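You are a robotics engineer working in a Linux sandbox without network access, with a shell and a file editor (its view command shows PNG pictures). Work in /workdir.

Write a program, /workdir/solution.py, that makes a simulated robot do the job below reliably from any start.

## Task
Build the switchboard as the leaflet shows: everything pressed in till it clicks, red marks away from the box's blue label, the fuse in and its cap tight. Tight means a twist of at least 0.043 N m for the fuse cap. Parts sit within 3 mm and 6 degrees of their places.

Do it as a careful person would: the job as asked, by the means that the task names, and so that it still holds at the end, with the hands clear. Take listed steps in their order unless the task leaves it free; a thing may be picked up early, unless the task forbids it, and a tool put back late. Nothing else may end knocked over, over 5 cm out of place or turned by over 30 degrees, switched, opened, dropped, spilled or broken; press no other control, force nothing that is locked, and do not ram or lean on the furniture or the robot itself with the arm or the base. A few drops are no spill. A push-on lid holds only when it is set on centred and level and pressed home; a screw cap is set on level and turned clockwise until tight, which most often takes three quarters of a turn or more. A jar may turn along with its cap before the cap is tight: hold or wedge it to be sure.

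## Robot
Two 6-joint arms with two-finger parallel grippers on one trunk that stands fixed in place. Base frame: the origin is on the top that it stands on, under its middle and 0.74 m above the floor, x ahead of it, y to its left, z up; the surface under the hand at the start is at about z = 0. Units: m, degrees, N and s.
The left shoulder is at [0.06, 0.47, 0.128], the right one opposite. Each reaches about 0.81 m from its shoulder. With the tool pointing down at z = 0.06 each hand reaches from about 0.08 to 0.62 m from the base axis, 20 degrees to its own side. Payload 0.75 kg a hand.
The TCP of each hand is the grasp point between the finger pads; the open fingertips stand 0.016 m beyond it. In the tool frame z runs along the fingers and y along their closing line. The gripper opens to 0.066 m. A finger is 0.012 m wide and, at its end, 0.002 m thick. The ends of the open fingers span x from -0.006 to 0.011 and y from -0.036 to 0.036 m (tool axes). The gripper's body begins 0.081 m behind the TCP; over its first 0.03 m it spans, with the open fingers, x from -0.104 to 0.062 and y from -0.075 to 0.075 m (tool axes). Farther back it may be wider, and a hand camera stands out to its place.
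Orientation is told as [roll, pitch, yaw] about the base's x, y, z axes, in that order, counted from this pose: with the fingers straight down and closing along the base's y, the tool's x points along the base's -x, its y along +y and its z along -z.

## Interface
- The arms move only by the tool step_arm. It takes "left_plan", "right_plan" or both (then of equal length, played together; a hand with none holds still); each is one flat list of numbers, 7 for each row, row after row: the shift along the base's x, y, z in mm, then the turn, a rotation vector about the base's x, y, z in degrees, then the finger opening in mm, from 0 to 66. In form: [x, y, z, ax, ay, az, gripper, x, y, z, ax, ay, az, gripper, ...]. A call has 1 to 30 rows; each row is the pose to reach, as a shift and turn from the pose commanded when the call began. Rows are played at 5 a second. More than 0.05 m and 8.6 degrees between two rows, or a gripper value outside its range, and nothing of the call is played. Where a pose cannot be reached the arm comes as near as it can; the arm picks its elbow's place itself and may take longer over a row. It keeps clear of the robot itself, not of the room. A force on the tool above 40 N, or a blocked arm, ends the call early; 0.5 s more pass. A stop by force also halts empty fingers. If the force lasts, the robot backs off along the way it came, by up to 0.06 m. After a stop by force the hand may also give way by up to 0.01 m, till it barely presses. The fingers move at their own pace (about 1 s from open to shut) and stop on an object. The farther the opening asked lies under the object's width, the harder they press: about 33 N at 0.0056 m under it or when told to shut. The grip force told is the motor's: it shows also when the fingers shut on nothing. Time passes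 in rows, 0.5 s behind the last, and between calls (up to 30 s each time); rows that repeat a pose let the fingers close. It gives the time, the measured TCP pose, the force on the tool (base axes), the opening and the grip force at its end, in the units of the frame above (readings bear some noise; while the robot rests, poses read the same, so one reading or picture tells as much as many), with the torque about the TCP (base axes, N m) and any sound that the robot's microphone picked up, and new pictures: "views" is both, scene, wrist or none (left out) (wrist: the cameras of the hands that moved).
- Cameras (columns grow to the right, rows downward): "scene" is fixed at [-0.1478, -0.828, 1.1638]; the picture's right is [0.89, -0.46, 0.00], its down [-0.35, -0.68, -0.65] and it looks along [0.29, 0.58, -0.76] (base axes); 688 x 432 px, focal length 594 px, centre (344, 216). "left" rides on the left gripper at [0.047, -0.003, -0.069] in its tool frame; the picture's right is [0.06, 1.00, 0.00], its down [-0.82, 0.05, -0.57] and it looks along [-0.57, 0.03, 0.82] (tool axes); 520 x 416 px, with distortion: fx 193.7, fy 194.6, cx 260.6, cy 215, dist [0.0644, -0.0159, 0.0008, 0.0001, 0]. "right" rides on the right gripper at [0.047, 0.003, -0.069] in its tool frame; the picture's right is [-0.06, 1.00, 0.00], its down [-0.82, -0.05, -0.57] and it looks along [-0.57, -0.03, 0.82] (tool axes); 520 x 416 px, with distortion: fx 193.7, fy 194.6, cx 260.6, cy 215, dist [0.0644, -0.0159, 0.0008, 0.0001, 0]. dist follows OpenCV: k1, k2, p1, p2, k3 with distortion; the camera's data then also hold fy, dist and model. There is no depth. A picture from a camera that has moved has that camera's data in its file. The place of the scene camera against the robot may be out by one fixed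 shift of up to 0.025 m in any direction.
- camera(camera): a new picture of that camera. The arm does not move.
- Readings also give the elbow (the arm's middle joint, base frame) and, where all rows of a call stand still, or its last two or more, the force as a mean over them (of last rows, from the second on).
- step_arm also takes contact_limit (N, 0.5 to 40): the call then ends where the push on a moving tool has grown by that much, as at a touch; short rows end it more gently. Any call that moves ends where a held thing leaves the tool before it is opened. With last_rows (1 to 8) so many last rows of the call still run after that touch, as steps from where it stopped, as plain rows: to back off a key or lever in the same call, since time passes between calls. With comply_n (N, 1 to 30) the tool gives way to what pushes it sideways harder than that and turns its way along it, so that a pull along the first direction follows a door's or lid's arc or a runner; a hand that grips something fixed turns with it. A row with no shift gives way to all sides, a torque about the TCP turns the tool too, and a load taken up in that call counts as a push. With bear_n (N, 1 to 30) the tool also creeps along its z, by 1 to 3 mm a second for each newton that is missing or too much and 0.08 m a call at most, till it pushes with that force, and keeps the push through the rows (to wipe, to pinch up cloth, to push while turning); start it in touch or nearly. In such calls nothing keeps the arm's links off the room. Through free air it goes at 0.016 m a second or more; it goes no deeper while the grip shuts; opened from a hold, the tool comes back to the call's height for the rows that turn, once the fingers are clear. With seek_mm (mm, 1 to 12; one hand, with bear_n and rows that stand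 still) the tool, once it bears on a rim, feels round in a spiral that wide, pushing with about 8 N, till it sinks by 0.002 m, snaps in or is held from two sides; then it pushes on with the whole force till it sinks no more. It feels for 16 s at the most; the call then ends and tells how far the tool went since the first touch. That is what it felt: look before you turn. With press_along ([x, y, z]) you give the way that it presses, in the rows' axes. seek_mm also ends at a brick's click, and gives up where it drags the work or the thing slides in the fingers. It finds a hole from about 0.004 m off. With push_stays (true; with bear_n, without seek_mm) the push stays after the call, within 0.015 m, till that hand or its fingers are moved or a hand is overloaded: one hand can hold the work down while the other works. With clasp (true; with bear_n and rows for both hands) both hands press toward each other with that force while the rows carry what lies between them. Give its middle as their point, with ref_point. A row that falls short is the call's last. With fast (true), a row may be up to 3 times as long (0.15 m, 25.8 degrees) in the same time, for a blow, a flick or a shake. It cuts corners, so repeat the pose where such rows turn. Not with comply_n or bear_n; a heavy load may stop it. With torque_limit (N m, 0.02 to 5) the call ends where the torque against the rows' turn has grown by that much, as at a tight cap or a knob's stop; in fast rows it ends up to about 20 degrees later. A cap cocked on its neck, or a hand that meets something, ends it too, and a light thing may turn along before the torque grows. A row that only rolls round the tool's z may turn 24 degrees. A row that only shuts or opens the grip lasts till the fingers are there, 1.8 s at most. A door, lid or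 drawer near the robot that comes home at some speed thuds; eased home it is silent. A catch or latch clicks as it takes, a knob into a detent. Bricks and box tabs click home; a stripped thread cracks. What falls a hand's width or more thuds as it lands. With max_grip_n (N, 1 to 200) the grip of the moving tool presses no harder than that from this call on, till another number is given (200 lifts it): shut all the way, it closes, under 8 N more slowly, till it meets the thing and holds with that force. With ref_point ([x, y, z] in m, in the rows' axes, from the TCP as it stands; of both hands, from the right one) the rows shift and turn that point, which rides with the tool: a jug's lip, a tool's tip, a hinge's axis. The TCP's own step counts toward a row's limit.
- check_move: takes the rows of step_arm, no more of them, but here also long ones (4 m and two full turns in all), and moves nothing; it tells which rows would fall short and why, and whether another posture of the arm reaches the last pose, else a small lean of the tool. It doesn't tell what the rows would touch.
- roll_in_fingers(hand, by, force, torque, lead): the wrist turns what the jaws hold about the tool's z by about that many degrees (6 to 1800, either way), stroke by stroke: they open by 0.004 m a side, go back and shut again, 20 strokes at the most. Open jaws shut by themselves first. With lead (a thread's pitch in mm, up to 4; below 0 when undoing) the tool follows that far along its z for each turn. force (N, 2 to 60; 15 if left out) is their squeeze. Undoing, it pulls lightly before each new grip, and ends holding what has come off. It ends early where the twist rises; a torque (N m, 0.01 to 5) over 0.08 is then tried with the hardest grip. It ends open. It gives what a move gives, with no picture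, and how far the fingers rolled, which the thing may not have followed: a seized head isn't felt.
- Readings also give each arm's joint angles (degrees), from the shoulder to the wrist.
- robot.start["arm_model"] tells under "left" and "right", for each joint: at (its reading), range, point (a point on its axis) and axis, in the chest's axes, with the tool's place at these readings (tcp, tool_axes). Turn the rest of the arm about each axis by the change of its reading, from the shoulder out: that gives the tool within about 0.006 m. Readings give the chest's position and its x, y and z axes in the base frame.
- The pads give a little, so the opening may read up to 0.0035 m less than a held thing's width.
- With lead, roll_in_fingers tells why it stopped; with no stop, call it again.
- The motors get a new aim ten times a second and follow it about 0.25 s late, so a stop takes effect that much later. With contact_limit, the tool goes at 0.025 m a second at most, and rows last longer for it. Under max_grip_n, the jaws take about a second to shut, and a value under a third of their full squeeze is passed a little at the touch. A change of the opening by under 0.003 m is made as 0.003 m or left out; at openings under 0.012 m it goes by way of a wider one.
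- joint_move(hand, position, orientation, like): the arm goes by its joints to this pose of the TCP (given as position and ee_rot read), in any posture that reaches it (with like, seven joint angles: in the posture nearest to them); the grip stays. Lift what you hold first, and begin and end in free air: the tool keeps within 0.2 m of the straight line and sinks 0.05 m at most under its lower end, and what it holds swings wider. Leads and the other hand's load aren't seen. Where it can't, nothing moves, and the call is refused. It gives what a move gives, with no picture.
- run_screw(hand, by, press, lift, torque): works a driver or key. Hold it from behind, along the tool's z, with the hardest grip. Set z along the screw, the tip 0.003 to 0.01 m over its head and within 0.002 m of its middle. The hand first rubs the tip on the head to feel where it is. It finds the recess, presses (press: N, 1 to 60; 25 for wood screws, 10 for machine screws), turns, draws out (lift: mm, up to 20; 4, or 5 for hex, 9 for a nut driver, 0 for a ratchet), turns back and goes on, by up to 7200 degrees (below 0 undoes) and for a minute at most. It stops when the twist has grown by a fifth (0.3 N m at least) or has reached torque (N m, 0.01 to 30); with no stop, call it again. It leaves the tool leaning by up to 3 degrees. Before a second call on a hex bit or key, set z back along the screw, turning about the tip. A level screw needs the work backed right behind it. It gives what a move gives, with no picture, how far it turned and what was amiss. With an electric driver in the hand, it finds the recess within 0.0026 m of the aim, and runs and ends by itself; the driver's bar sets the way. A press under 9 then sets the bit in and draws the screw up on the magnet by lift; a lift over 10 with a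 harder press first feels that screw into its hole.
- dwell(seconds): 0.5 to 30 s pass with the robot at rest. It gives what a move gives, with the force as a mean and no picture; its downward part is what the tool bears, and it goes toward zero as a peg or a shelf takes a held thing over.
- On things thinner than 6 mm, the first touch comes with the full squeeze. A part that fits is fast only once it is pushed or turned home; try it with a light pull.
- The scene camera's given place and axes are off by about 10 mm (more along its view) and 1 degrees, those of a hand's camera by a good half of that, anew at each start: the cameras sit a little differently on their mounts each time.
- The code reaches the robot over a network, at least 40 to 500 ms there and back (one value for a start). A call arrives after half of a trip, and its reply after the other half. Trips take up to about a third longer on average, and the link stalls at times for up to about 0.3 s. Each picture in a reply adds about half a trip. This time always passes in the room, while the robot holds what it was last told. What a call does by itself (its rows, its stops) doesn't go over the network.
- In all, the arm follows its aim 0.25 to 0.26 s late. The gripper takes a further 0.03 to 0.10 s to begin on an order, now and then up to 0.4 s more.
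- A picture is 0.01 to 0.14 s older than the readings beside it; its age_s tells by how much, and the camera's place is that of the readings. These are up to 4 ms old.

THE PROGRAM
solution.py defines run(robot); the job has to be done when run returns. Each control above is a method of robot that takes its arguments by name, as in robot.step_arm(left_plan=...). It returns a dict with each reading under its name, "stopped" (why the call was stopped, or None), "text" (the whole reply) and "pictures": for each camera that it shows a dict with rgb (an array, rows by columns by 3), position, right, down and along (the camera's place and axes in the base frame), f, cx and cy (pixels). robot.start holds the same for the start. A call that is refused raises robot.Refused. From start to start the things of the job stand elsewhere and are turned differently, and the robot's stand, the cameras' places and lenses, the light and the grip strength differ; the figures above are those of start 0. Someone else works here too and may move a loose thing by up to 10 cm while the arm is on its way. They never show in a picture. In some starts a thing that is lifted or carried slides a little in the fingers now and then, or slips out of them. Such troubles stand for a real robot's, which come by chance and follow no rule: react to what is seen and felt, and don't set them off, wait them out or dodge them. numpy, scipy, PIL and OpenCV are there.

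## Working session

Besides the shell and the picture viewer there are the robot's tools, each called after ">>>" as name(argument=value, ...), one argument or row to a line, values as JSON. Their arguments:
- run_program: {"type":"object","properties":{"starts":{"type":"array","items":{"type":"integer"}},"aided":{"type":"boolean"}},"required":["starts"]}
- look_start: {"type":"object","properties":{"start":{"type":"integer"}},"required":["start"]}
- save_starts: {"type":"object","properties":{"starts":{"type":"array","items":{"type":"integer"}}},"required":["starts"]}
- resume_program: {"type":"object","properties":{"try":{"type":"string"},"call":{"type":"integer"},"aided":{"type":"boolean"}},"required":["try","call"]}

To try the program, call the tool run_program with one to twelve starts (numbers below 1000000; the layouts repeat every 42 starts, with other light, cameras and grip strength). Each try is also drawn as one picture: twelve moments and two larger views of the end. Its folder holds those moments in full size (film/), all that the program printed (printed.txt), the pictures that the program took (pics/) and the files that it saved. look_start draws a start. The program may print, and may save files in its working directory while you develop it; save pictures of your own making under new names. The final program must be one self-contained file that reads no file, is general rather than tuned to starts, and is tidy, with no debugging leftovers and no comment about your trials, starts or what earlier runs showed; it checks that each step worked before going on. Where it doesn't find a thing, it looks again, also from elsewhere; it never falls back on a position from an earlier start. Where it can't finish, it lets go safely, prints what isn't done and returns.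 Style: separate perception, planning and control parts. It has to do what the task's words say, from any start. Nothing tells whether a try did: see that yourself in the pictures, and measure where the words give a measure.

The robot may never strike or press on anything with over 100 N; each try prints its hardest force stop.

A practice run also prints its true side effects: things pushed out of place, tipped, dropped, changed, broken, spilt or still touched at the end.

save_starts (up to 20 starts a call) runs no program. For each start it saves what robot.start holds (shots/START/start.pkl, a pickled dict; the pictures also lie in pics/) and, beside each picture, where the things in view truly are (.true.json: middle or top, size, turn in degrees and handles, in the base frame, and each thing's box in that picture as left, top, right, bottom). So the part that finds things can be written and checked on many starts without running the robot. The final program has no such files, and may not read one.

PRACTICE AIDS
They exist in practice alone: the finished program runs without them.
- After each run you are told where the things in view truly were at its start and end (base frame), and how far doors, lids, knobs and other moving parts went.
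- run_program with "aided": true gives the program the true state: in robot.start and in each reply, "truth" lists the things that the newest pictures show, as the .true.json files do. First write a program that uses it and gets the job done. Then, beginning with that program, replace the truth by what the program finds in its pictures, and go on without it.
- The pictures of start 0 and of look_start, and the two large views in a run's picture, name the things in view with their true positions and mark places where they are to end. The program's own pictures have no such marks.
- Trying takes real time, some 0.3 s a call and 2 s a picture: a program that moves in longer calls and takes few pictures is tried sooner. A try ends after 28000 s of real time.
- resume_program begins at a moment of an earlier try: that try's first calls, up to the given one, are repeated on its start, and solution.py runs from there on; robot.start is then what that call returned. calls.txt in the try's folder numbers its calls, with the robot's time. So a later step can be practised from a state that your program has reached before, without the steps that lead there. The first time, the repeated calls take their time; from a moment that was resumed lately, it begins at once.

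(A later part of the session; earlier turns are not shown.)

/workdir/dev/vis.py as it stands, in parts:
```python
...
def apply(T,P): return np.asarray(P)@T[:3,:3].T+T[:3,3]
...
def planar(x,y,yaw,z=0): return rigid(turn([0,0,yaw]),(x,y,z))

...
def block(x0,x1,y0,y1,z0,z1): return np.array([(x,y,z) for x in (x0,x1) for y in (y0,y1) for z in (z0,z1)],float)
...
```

```bash
cd /workdir/dev; cat t5.py; echo ------; cat t7.py; python t5.py | tail -32; python - <<'E'
import pickle,numpy as np
from vis import *
A=pickle.load(open('layouts.pkl','rb')); S=np.array([[60,470],[60,-470.]]); o=[]
for s,T in A.items():
    b=[t for t in T if t['name']=='switchboard box'][0]; Tb=planar(b['centre'][0]*1000,b['centre'][1]*1000,np.radians(b['yaw']))
    d=np.linalg.norm(apply(Tb,[(-56,-39,0),(45,-39,0)])[:,None,:2]-S,axis=2).min(1).astype(int)
    if d.max()>555: o.append((s,*map(int,d)))
print(o)
E
```

```text
import os; os.environ['OMP_NUM_THREADS']='1'
from kin import *
np.set_printoptions(suppress=True,linewidth=220,precision=2)
D=[a for a in pickle.load(open('arm.pkl','rb')) if a['sc']>.78]
keys=sorted({(a['run'],a['h']) for a in D}); print(len(D))
def cols(a):
    T,ax=fk(a['h'],a['q'],True); p=T[:3,3]; R=T[:3,:3]
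    J=np.array([np.r_[np.cross(u,p-c),u*57.3]/57.3 for c,u in ax]).T
    com=[(ax[1][0]+ax[2][0])/2,(ax[2][0]+ax[4][0])/2,ax[4][0]+R[:,2]*80]; m=[.8,.8,.8]
    tq=[sum(m[i]*np.cross(com[i]-ax[j][0],[0,0,-1])@ax[j][1] for i in range(i0,3))/100 for j,i0 in ((1,0),(2,1),(3,2),(4,2))]
    C={'joint':J,'flex':J[:,1:5]*tq,'lash':J[:,1:5]*np.tanh(np.array(tq)/.05)}
    C['baset']=np.r_[np.eye(3),np.zeros((3,3))]
    C['baser']=np.array([np.r_[np.cross(u,p-ax[0][0])/57.3,u] for u in np.eye(3)]).T
    C['toolt']=np.r_[R,np.zeros((3,3))]; C['toolr']=np.r_[np.zeros((3,3)),R]
    C['wr']=np.r_[np.zeros((3,3)),np.eye(3)]
    q=np.radians(np.array(a['q'])[JI]); 
    C['gain']=J*(q-[1.1,.4,1.3,0,1.3,0])
    C['geom']=np.concatenate([np.array([np.r_[np.cross(u,p-ax[j][0])/57.3,u] for u in np.eye(3)]).T[:,:0] for j in (1,)],1)
    n=ax[1][1]; f=ax[3][1]
    C['twist']=np.array([np.r_[np.cross(u,p-c)/57.3,u] for c,u in ((ax[1][0],np.cross(n,[0,0,1])),(ax[2][0],np.cross(n,f)),(ax[4][0],np.cross(ax[4][1],f)),(ax[4][0],np.cross(ax[4][1],ax[5][1])))]).T
    Tb=a['Tb']; C['box']=np.array([[1,0,0,0,0,0],[0,1,0,0,0,0],np.r_[np.cross([0,0,1],p-Tb[:3,3])/57.3,0,0,1]]).T
    return C,tq
for a in D:
    Tt=a['Tb']@inv(a['M'])@inv(a['mount']); a['C'],a['tq']=cols(a)
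    for nm,Tr in (('read',a['Tt']),('fk',fk(a['h'],a['q'])),('cam',a['vT']@inv(pickle.load(open('fing.pkl','rb'))[1][a['h']]))):
        a[nm]=np.r_[Tt[:3,3]-Tr[:3,3],np.degrees(rotvec(Tt[:3,:3]@Tr[:3,:3].T))]
W=np.array([1,1,1,3,3,3])/.3
def test(groups,src='cam',show=False):
    R=[]
    for k in keys:
        S=[a for a in D if (a['run'],a['h'])==k]
        A=np.concatenate([np.concatenate([a['C'][g]*s for g,s in groups.items()],1)*W[:,None] for a in S]); y=np.concatenate([a[src]*W for a in S])
        x=np.linalg.solve(A.T@A+np.eye(A.shape[1]),A.T@y); R.append((y-A@x).reshape(-1,6)/W)
        if show:
            o=0;print(k[0][-7:],k[1][0],end=' ')
            for g,s in groups.items():
                n=S[0]['C'][g].shape[1]; 
                if g!='box': print(g,x[o:o+n]*s,end=' ')
                o+=n
            print()
    R=np.concatenate(R); print(list(groups),src,np.sqrt((R**2).mean(0)))
for src in ('read','fk','cam'): test(dict(box=.3,joint=3,toolt=1,toolr=.5),src)
test(dict(box=.3,joint=3,toolt=1,toolr=.5,flex=.5))
test(dict(box=.3,joint=3,toolt=1,toolr=.5,flex=.5,lash=.5))
test(dict(box=.3,joint=3,toolt=1,toolr=3,flex=.5))
test(dict(box=.3,joint=3,toolt=5,toolr=3,flex=.5))
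test(dict(box=.3,joint=3,toolt=1,toolr=.5,flex=.5,baset=5,baser=1))
test(dict(box=.3,joint=3,toolt=1,toolr=.5,flex=.5,gain=2))
test(dict(box=.3,joint=3,toolt=1,toolr=.5,flex=.5,twist=2))
test(dict(box=.3,joint=3,toolt=1,toolr=.5,flex=.5,baset=5,baser=1,twist=2,gain=2))
test(dict(box=.3,joint=3,toolt=2,toolr=1,flex=.5),show=True)
------
from kin import *
from scipy.optimize import least_squares
np.set_printoptions(suppress=True,linewidth=200,precision=2)
L=pickle.load(open('../runs/008_start4/log.pkl','rb')); h='right'
C=tool(L[0][2],h); C[:3,:3]=rot([0,0,0]); rows=[]; qp=None
for l in L:
    q=ik(h,tool(l[2],h))
    if 'right_plan' in l[1]:
        d=np.array(l[1]['right_plan'][-7:]); C=rigid(turn(np.radians(d[3:6]))@C[:3,:3],C[:3,3]+d[:3])
        if 'out of' in l[2]['text'] or l[2]['stopped']: break
        T,ax=fk(h,q,True); com=[(ax[1][0]+ax[2][0])/2,(ax[2][0]+ax[4][0])/2,ax[4][0]+T[:3,2]*80]
        tq=np.array([[np.cross(com[i]-ax[j][0],[0,0,-1])@ax[j][1]/100*(i>=(0,0,1,2,2,2)[j]) for i in range(3)] for j in range(6)])
        rows.append((q,np.degrees(q-qp),C,tq,len(l[1]['right_plan'])//7))
    qp=q
DQ=np.array([r[1] for r in rows]); TQ=np.array([r[3] for r in rows])
def err(x): return np.degrees([r[0]-ik(h,rigid(r[2][:3,:3]@turn(x[3:6]/57.3),r[2][:3,3]+x[:3])) for r in rows])
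def res(x): return ((err(x)+x[6:12]*np.sign(DQ)-TQ.sum(2)*x[12:18])*(np.abs(DQ)>.15)).ravel()
S=least_squares(res,np.zeros(18),loss='soft_l1',f_scale=.05); x=S.x; print(x.reshape(3,6)); E=err(x)-TQ.sum(2)*x[12:18]
W=np.full((600,1500,3),255,np.uint8)
for j in range(6):
    ox,oy=250+500*(j%3),150+300*(j//3)
    cv2.line(W,(ox-240,oy),(ox+240,oy),(0,0,0)); cv2.line(W,(ox,oy-140),(ox,oy+140),(0,0,0))
    for y in (-1,-.5,.5,1): cv2.line(W,(ox-240,int(oy-y*120)),(ox+240,int(oy-y*120)),(220,220,220))
    for r,e in zip(rows,E): cv2.circle(W,(int(ox+np.arcsinh(r[1][j]/.1)*38),int(oy-e[j]*120)),2,[(0,0,255),(0,160,0),(255,0,0)][min(r[4]-1,2)],-1)
cv2.imwrite('m1.png',W)
220
[(0, 487, 558), (6, 474, 568), (10, 492, 558), (13, 490, 572), (23, 625, 556), (33, 597, 538)]Traceback (most recent call last):
  File "/workdir/dev/t5.py", line 24, in <module>
    Tt=a['Tb']@inv(a['M'])@inv(a['mount']); a['C'],a['tq']=cols(a)
                                                           ~~~~^^^
  File "/workdir/dev/t5.py", line 16, in cols
    q=np.radians(np.array(a['q'])[JI]);
                                  ^^
NameError: name 'JI' is not defined. Did you mean: 'J'?
```

```bash
mkdir -p /workdir/src; cd /workdir/src; cat > 00_head.py <<'E'
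"""Builds the switchboard of the leaflet with two soft arms and their hand cameras.

Lengths are in mm and angles in radians, except at the robot's interface. Poses are 4 x 4 matrices.
"""
import itertools

import cv2
import numpy as np
from scipy import ndimage
from scipy.optimize import least_squares
from scipy.spatial import ConvexHull
from scipy.spatial.transform import Rotation

DEG = np.pi / 180
X, Y, Z = np.eye(3)


class Trouble(Exception):
    """A step didn't work out."""
E
cat > 10_geometry.py <<'E'
# ======================================================================================================
# Geometry
# ======================================================================================================

def turn(vector):
    """Rotation matrices of rotation vectors."""
    vector = np.asarray(vector, float)
    return Rotation.from_rotvec(vector.reshape(-1, 3)).as_matrix().reshape(vector.shape + (3,))


def rotvec(matrix):
    return Rotation.from_matrix(matrix).as_rotvec()


def rigid(rotation=np.eye(3), place=(0, 0, 0)):
    pose = np.zeros(np.broadcast_shapes(np.shape(rotation)[:-2], np.shape(place)[:-1]) + (4, 4))
    pose[..., :3, :3], pose[..., :3, 3], pose[..., 3, 3] = rotation, place, 1
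    return pose


def shift(vector):
    return rigid(place=vector)


def planar(x, y, yaw, z=0):
    x, y, yaw, z = np.broadcast_arrays(x, y, yaw, z)
    return rigid(turn(yaw[..., None] * Z), np.stack([x, y, z], -1))


def inverse(pose):
    back = np.swapaxes(pose[..., :3, :3], -1, -2)
    return rigid(back, -(back @ pose[..., :3, 3:])[..., 0])


def apply(pose, points):
    """Points (n x 3, or a single one) carried by a pose or by each of a stack of poses."""
    offset = pose[..., :3, 3] if np.ndim(points) == 1 else pose[..., None, :3, 3]
    return np.asarray(points, float) @ np.swapaxes(pose[..., :3, :3], -1, -2) + offset


def twist(change):
    """The pose of a small change: a shift and a rotation vector."""
    change = np.asarray(change, float)
    return rigid(turn(change[..., 3:]), change[..., :3])


def untwist(pose):
    return np.concatenate([pose[..., :3, 3], rotvec(pose[..., :3, :3])], -1)


def adjoint(pose):
    """Takes a small change from a pose's own axes to its parent's."""
    rotation = pose[:3, :3]
    return np.block([[rotation, np.cross(pose[:3, 3], rotation.T).T], [np.zeros((3, 3)), rotation]])


def blend(first, last, shares):
    """Poses on the straight way between two."""
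    shares = np.asarray(shares, float)[..., None]
    swing = rotvec(last[:3, :3] @ first[:3, :3].T)
    return rigid(turn(shares * swing) @ first[:3, :3], first[:3, 3] + shares * (last[:3, 3] - first[:3, 3]))


def norm(vectors):
    return np.linalg.norm(vectors, axis=-1)


def unit(vectors):
    return vectors / (norm(vectors)[..., None] + 1e-12)


def heading(vector):
    return np.arctan2(vector[..., 1], vector[..., 0])


def angle_between(first, second):
    return np.arccos(np.clip((unit(first) * unit(second)).sum(-1), -1, 1))


def lattice(*axes):
    return np.stack(np.meshgrid(*axes, indexing='ij'), -1).reshape(-1, len(axes)).astype(float)


# ======================================================================================================
# The robot's build
# ======================================================================================================

HANDS = ('left', 'right')
SIDE = {'left': 1, 'right': -1}
SHOULDER = {hand: np.array([60, 470 * SIDE[hand], 128.0]) for hand in HANDS}
UPPER_ARM, FOREARM, HAND_LENGTH = np.array([59.45, 0, 300]), 300.0, 199.8
JOINT_RANGE = np.array([[-175, 175], [-104, 70], [2, 178], [-175, 175], [-105, 126], [-175, 175]]) * DEG
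DOWN = np.diag([-1.0, 1, -1])
OPEN = 66.0

# Edges of a finger, told from the plane of its pad: the tip's two corners and the ways back from them.
TIP_FRONT, TIP_REAR = np.array([7.685, 0.254, 16.06]), np.array([-2.148, -0.157, 14.87])
EDGE_FRONT, EDGE_REAR = np.array([0.183, 0.485, -1]), np.array([-0.374, 0.105, -1])
TIP = np.array([2.8, 0, 15.5])
CAMERA_MOUNT = {
    hand: rigid(Rotation.from_matrix([[0.06 * s, -0.8168, -0.5738], [0.9982, 0.049 * s, 0.0342 * s],
                                      [0, -0.5748, 0.8183]]).as_matrix(), (46.8, -2.75 * s, -68.5))
    for hand, s in SIDE.items()}


def chain(hand, joints):
    """The tool's pose and the places of elbow and wrist at these joint angles."""
    angle = np.moveaxis(np.asarray(joints, float), -1, 0)[..., None]
    roll = -SIDE[hand] * Z
    rotation = turn(angle[0] * roll) @ turn(angle[1] * Y)
    elbow = SHOULDER[hand] + rotation @ UPPER_ARM
    rotation = rotation @ turn(angle[2] * Y)
    wrist = elbow + rotation[..., 2] * FOREARM
    rotation = rotation @ turn(angle[3] * roll) @ turn(angle[4] * Y) @ turn(angle[5] * roll)
    return rigid(rotation, wrist + rotation[..., 2] * HAND_LENGTH), elbow, wrist


def solve_joints(hand, pose):
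    """Joint angles, elbow up, for tool poses. Beyond its reach the arm is left straight."""
    sign, upper = -SIDE[hand], norm(UPPER_ARM)
    wrist = pose[..., :3, 3] - pose[..., :3, 2] * HAND_LENGTH - SHOULDER[hand]
    azimuth, crank = heading(wrist), np.arctan2(UPPER_ARM[0], UPPER_ARM[2])
    bend = np.arccos(np.clip((norm(wrist) ** 2 - upper ** 2 - FOREARM ** 2) / (2 * upper * FOREARM), -1, 1))
    lean = (np.arctan2(norm(wrist[..., :2]), wrist[..., 2])
            - np.arctan2(FOREARM * np.sin(bend), upper + FOREARM * np.cos(bend)))
    rest = turn(-(lean + bend)[..., None] * Y) @ turn(-azimuth[..., None] * Z) @ pose[..., :3, :3]
    return np.stack([sign * azimuth, lean - crank, bend + crank,
                     sign * np.arctan2(rest[..., 1, 2], rest[..., 0, 2]),
                     np.arccos(np.clip(rest[..., 2, 2], -1, 1)),
                     sign * np.arctan2(rest[..., 2, 1], -rest[..., 2, 0])], -1)


def gravity_load(hand, joints):
    """The links' weight about each joint, in units of one link at 100 mm."""
    pose, elbow, wrist = chain(hand, joints)
    middles = [(SHOULDER[hand] + elbow) / 2, (elbow + wrist) / 2, wrist + 80 * pose[..., :3, 2]]
    across = turn(-SIDE[hand] * joints[..., :1] * Z)[..., 1]
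    along = unit(wrist - elbow) * -SIDE[hand]
    pitch = (turn(joints[..., 3:4] * along) @ across[..., None])[..., 0]
    load = np.zeros(np.shape(joints))
    for joint, point, axis, first in ((1, SHOULDER[hand], across, 0), (2, elbow, across, 1),
                                      (3, wrist, along, 2), (4, wrist, pitch, 2)):
        load[..., joint] = sum((np.cross(m - point, -Z) * axis).sum(-1) for m in middles[first:]) / 100
    return load
E
cat > ../dev/t12.py <<'E'
import glob
exec(''.join(open(f).read() for f in sorted(glob.glob('/workdir/src/[01]0_*.py'))))
import pickle
np.set_printoptions(suppress=True,linewidth=200,precision=3)
def read(r,h): return rigid(Rotation.from_euler('xyz',r[h+'_ee_rot'],degrees=True).as_matrix()@DOWN,np.array(r[h+'_position'])*1000)
for d in sorted(glob.glob('../runs/010*')+glob.glob('../runs/007*')[:3]):
  L=pickle.load(open(d+'/log.pkl','rb'))
  for h in HANDS:
    C=read(L[0][2],h); C[:3,:3]=DOWN; C[2,3]+=9.7; rows=[]; qp=solve_joints(h,C)
    for l in L[1:]:
        q=solve_joints(h,read(l[2],h))
        if h+'_plan' in l[1]:
            p=np.array(l[1][h+'_plan']).reshape(-1,7); C0=C
            P=rigid(turn(p[:,3:6]*DEG)@C[:3,:3],C[:3,3]+p[:,:3]); C=P[-1]
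            if 'out of' in l[2]['text'] or l[2]['stopped']: break
            Q=solve_joints(h,P[max(0,len(P)-7):]); rows.append((q,(Q[-1]-Q[0])/DEG,C,gravity_load(h,q)))
    if len(rows)<15: continue
    Q,DQ,CC,TQ=map(np.array,zip(*rows))
    def res(x): return (((Q-solve_joints(h,rigid(CC[:,:3,:3]@turn(x[3:6]*DEG),CC[:,:3,3]+x[:3])))/DEG+x[6:12]*np.sign(DQ)-TQ*x[12:18])*(np.abs(DQ)>1.5))
    S=least_squares(lambda x:np.r_[res(x).ravel(),x[:3]*.03,x[3:6]*.3,x[6:]*.01],np.zeros(18),loss='soft_l1',f_scale=.1); x=S.x
    print(d[-7:],h[0],len(rows),x[:3].round(1),'band',x[6:12].round(2),'sag',x[13:17].round(2),'rms',np.sqrt((res(x)**2).sum(0)/(np.abs(DQ)>1.5).sum(0)).round(2))
E
cd ../dev; python t12.py
```

```text
_start1 l 28 [-1.2  0.7 -2.3] band [0.17 0.59 0.43 0.06 0.13 0.24] sag [0.11 0.1  1.16 0.71] rms [0.12 0.14 0.28 0.04 0.2  0.16]
_start1 r 28 [-0.9 -0.2 -2.5] band [0.05 0.61 0.44 0.05 0.21 0.18] sag [ 0.12  0.12  1.31 -0.65] rms [0.16 0.21 0.37 0.06 0.18 0.18]
start16 l 28 [-0.1 -0.8 -3.8] band [0.05 0.59 0.42 0.08 0.33 0.12] sag [ 0.08  0.15  0.87 -0.31] rms [0.15 0.13 0.22 0.04 0.17 0.18]
start16 r 28 [-2.9 -1.9 -0.8] band [0.15 0.77 0.33 0.27 0.19 0.27] sag [ 0.15 -0.03  0.14 -0.73] rms [0.21 0.18 0.2  0.05 0.16 0.27]
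start27 l 28 [-0.8  0.5 -3.4] band [0.12 0.68 0.23 0.03 0.1  0.23] sag [0.12 0.09 1.36 0.14] rms [0.11 0.23 0.27 0.11 0.28 0.18]
start27 r 28 [-1.5 -1.  -0.9] band [0.19 0.58 0.48 0.34 0.2  0.26] sag [0.12 0.11 0.17 0.12] rms [0.2  0.16 0.21 0.09 0.19 0.2 ]
start30 l 60 [-0.4  0.1 -4.6] band [0.1  0.57 0.43 0.08 0.27 0.15] sag [ 0.12  0.09  1.02 -0.2 ] rms [0.16 0.24 0.19 0.14 0.15 0.19]
start30 r 71 [-0.2  0.4 -1.1] band [0.11 0.64 0.33 0.11 0.18 0.17] sag [0.1  0.13 0.7  0.48] rms [0.16 0.2  0.16 0.13 0.17 0.19]
_start5 l 28 [ 0.3  0.2 -3.5] band [0.12 0.41 0.44 0.14 0.11 0.19] sag [ 0.09  0.13  0.89 -0.  ] rms [0.14 0.14 0.11 0.12 0.13 0.18]
_start5 r 60 [-0.7 -0.4  0.8] band [0.08 0.51 0.36 0.1  0.13 0.2 ] sag [0.1  0.14 0.94 0.61] rms [0.09 0.28 0.15 0.14 0.16 0.17]
```

```bash
cd /workdir; cat src/00_head.py src/10_geometry.py > solution.py; cat >> solution.py <<'E'
import pickle
np.set_printoptions(suppress=True,linewidth=200,precision=2)
BAND=np.array([.11,.6,.38,.12,.17,.18])*DEG; SAG=np.array([0,.11,.11,.9,.6,0])*DEG
class Arm:
    def __init__(s,robot,hand):
        s.robot,s.hand,s.r=robot,hand,robot.start
        s.command=rigid(DOWN,s.read()[:3,3]+7*Z); s.lag=np.zeros(6); s.band=BAND.copy(); s.log=[]
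    def read(s): return rigid(Rotation.from_euler('xyz',s.r[s.hand+'_ee_rot'],degrees=True).as_matrix()@DOWN,np.array(s.r[s.hand+'_position'])*1000)
    def joints(s): return solve_joints(s.hand,s.read())
    def aim(s,q,way): return q-SAG*gravity_load(s.hand,q)+s.lag+way*s.band
    def play(s,Q):
        P=chain(s.hand,np.array(Q))[0]; d=np.c_[P[:,:3,3]-s.command[:3,3],rotvec(P[:,:3,:3]@s.command[:3,:3].T)/DEG,np.full(len(P),44)]
        s.r=s.robot.step_arm(**{s.hand+'_plan':d.ravel().tolist()}); s.command=P[-1]
    def go(s,goal,relax=True,ramp=1,hold=3,thr=.03,learn=.4):
        q=s.joints(); way=np.sign(goal-q)*(abs(goal-q)>thr*DEG); c0=solve_joints(s.hand,s.command)
        n=max(ramp,int(abs(goal-q).max()/(3*DEG))+1)
        Q=[s.aim(q+(goal-q)*k/n,way) for k in range(1,n+1)]; Q+=[Q[-1]]*hold
        if relax: Q+=[s.aim(goal,0)]
        s.play(Q); e=goal-s.joints(); s.log.append((q,goal,e,way))
        s.lag+=learn*e*abs(way)*(abs(s.joints()-q)>.03*DEG); s.band+=learn*.4*e*way*np.array([.3,1,1,0,0,0])
def run(robot):
    rng=np.random.default_rng(0); a=Arm(robot,'right'); h='right'
    base=rigid(DOWN,(300,-200,130)); 
    q0=a.joints(); qg=solve_joints(h,base); a.go(qg)
    for name,kw,wrist in (('all',{},1),('big',{},0),('big norelax',dict(relax=False),0),('big slow',dict(ramp=5),0),('all slow',dict(ramp=5),1),('big hold6',dict(hold=7),0),('big hold1',dict(hold=1),0)):
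        E=[]
        for k in range(14):
            T=twist(np.r_[rng.normal(0,20,3),0,0,0])@base@twist(np.r_[0,0,0,rng.normal(0,.05,3)]); e=[]
            for it in range(4):
                G=T.copy()
                if it and not wrist:
                    q=a.joints()
                    g=least_squares(lambda x:apply(chain(h,np.r_[x,q[3:]])[0],[0,0,35.])-apply(T,[0,0,35.]),q[:3]).x; g=np.r_[g,q[3:]]
                else: g=solve_joints(h,T)
                a.go(g,**kw); R=a.read(); d=apply(R,[0,0,35.])-apply(T,[0,0,35.]); e.append([norm(d[:2]),abs(d[2]),norm(rotvec(R[:3,:3]@T[:3,:3].T))/DEG])
            E.append(e)
        E=np.sqrt((np.array(E)**2).mean(0)); print(name,'xy',E[:,0],'z',E[:,1],'rot',E[:,2],'band',a.band[:3]/DEG)
    pickle.dump(a.log,open('out.pkl','wb'))
E
```

```text
(no output)
```

>>> run_program(
  starts=[4],
  aided=true,
)

```text
start 4: the program ran to its end; ended at 793 s after 393 calls; force stops 0; side effects: none; picture: runs/011_start4/film.png
truly, at the start (base frame, m): switchboard box middle [0.298, 0.117, 0.02], turned 8.0 degrees; cartridge fuse middle [0.257, -0.254, 0.021], turned -80.0 degrees; switch module middle [0.271, 0.313, 0.011], turned -151.0 degrees; socket module middle [0.093, 0.052, 0.016], turned -34.0 degrees; switch module middle [0.254, -0.089, 0.011], turned 108.0 degrees; socket module middle [0.232, -0.418, 0.016], turned -120.0 degrees; fuse holder module middle [0.079, -0.072, 0.011], turned -83.0 degrees; pilot light module middle [0.147, 0.372, 0.01], turned -102.0 degrees; switch module middle [0.0, 0.266, 0.011], turned 39.0 degrees; bell push module middle [0.204, 0.272, 0.01], turned -98.0 degrees; fan regulator module middle [0.176, -0.196, 0.021], turned 65.0 degrees; regulator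 knob middle [-0.01, -0.259, 0.008], turned 126.0 degrees; cover frame middle [0.428, 0.315, 0.004], turned -93.0 degrees; cover frame middle [0.389, -0.353, 0.004], turned -114.0 degrees; switchboard leaflet middle [0.563, -0.019, 0.133], turned -90.0 degrees; fuse block middle [0.257, -0.254, 0.008], turned -80.0 degrees
truly, at the end (base frame, m): switchboard box middle [0.298, 0.117, 0.02], turned 8.0 degrees; cartridge fuse middle [0.257, -0.254, 0.021], turned -80.0 degrees; switch module middle [0.271, 0.313, 0.011], turned -151.0 degrees; socket module middle [0.093, 0.052, 0.016], turned -34.0 degrees; switch module middle [0.254, -0.089, 0.011], turned 108.0 degrees; socket module middle [0.232, -0.418, 0.016], turned -120.0 degrees; fuse holder module middle [0.079, -0.072, 0.011], turned -83.0 degrees; pilot light module middle [0.147, 0.372, 0.01], turned -102.0 degrees; switch module middle [0.0, 0.266, 0.011], turned 39.0 degrees; bell push module middle [0.204, 0.272, 0.01], turned -98.0 degrees; fan regulator module middle [0.176, -0.196, 0.021], turned 65.0 degrees; regulator knob middle [-0.01, -0.259, 0.008], turned 126.0 degrees; fuse cap middle [0.405, -0.166, 0.009], turned 101.0 degrees; cover frame middle [0.428, 0.315, 0.004], turned -93.0 degrees; cover frame middle [0.389, -0.353, 0.004], turned -114.0 degrees; fuse block middle [0.257, -0.254, 0.008], turned -80.0 degrees
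all xy [1.44 1.01 0.82 0.92] z [1.19 0.85 0.47 0.67] rot [0.26 0.29 0.26 0.31] band [0.14 0.59 0.42]
big xy [1.45 0.8  0.7  1.28] z [0.89 0.9  0.93 1.03] rot [0.25 0.38 0.4  0.59] band [0.12 0.57 0.43]
big norelax xy [1.47 0.96 0.81 0.76] z [1.53 0.97 0.61 0.49] rot [0.35 0.39 0.55 0.6 ] band [0.18 0.61 0.42]
big slow xy [1.5  0.78 0.94 0.93] z [0.82 0.86 0.45 0.41] rot [0.27 0.32 0.33 0.42] band [0.09 0.56 0.28]
all slow xy [1.25 0.82 0.75 1.16] z [1.02 0.71 0.73 0.8 ] rot [0.31 0.27 0.23 0.26] band [0.13 0.66 0.27]
big hold6 xy [1.47 0.76 0.94 0.98] z [1.08 0.68 0.6  0.5 ] rot [0.37 0.34 0.37 0.42] band [0.15 0.57 0.37]
big hold1 xy [1.67 0.98 0.77 0.75] z [1.34 0.85 1.15 0.6 ] rot [0.31 0.3  0.31 0.38] band [0.16 0.57 0.48]
```

```bash
cd /workdir/dev; python - <<'E'
import pickle,numpy as np,cv2
L=pickle.load(open('../runs/011_start4/out.pkl','rb'))[1:]
q,g,e,w=map(np.array,zip(*L)); D=np.degrees(g-q); E=np.degrees(e)
np.set_printoptions(suppress=True,linewidth=200,precision=2)
for v in range(7):
    i=np.arange(56*v,56*v+56); j=i[i%4>0]; print(v,'first',np.sqrt((E[i[i%4==0]]**2).mean(0)),'later',np.sqrt((E[j]**2).mean(0)))
W=np.full((600,1500,3),255,np.uint8)
for j in range(6):
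    ox,oy=250+500*(j%3),150+300*(j//3)
    cv2.line(W,(ox-240,oy),(ox+240,oy),(0,0,0)); cv2.line(W,(ox,oy-140),(ox,oy+140),(0,0,0))
    for y in (-.5,-.25,.25,.5): cv2.line(W,(ox-240,int(oy-y*240)),(ox+240,int(oy-y*240)),(220,220,220))
    for k in range(len(D)):
        if abs(D[k,j])<.6: cv2.circle(W,(int(ox+D[k,j]*400),int(oy-(D[k,j]-E[k,j])*240)),2,(0,0,255) if k//56==2 else (255,0,0),-1)
cv2.imwrite('m1.png',W)
E
```

```text
0 first [0.13 0.22 0.26 0.08 0.21 0.13] later [0.11 0.14 0.11 0.12 0.16 0.21]
1 first [0.13 0.19 0.24 0.13 0.19 0.18] later [0.09 0.13 0.15 0.06 0.16 0.15]
2 first [0.21 0.21 0.22 0.21 0.31 0.33] later [0.1  0.13 0.13 0.07 0.12 0.15]
3 first [0.21 0.19 0.15 0.13 0.14 0.25] later [0.09 0.11 0.11 0.04 0.1  0.13]
4 first [0.14 0.22 0.2  0.15 0.18 0.23] later [0.08 0.09 0.15 0.1  0.14 0.21]
5 first [0.16 0.17 0.2  0.15 0.18 0.2 ] later [0.07 0.09 0.14 0.08 0.14 0.13]
6 first [0.16 0.24 0.31 0.17 0.2  0.23] later [0.09 0.15 0.13 0.05 0.1  0.13]
```

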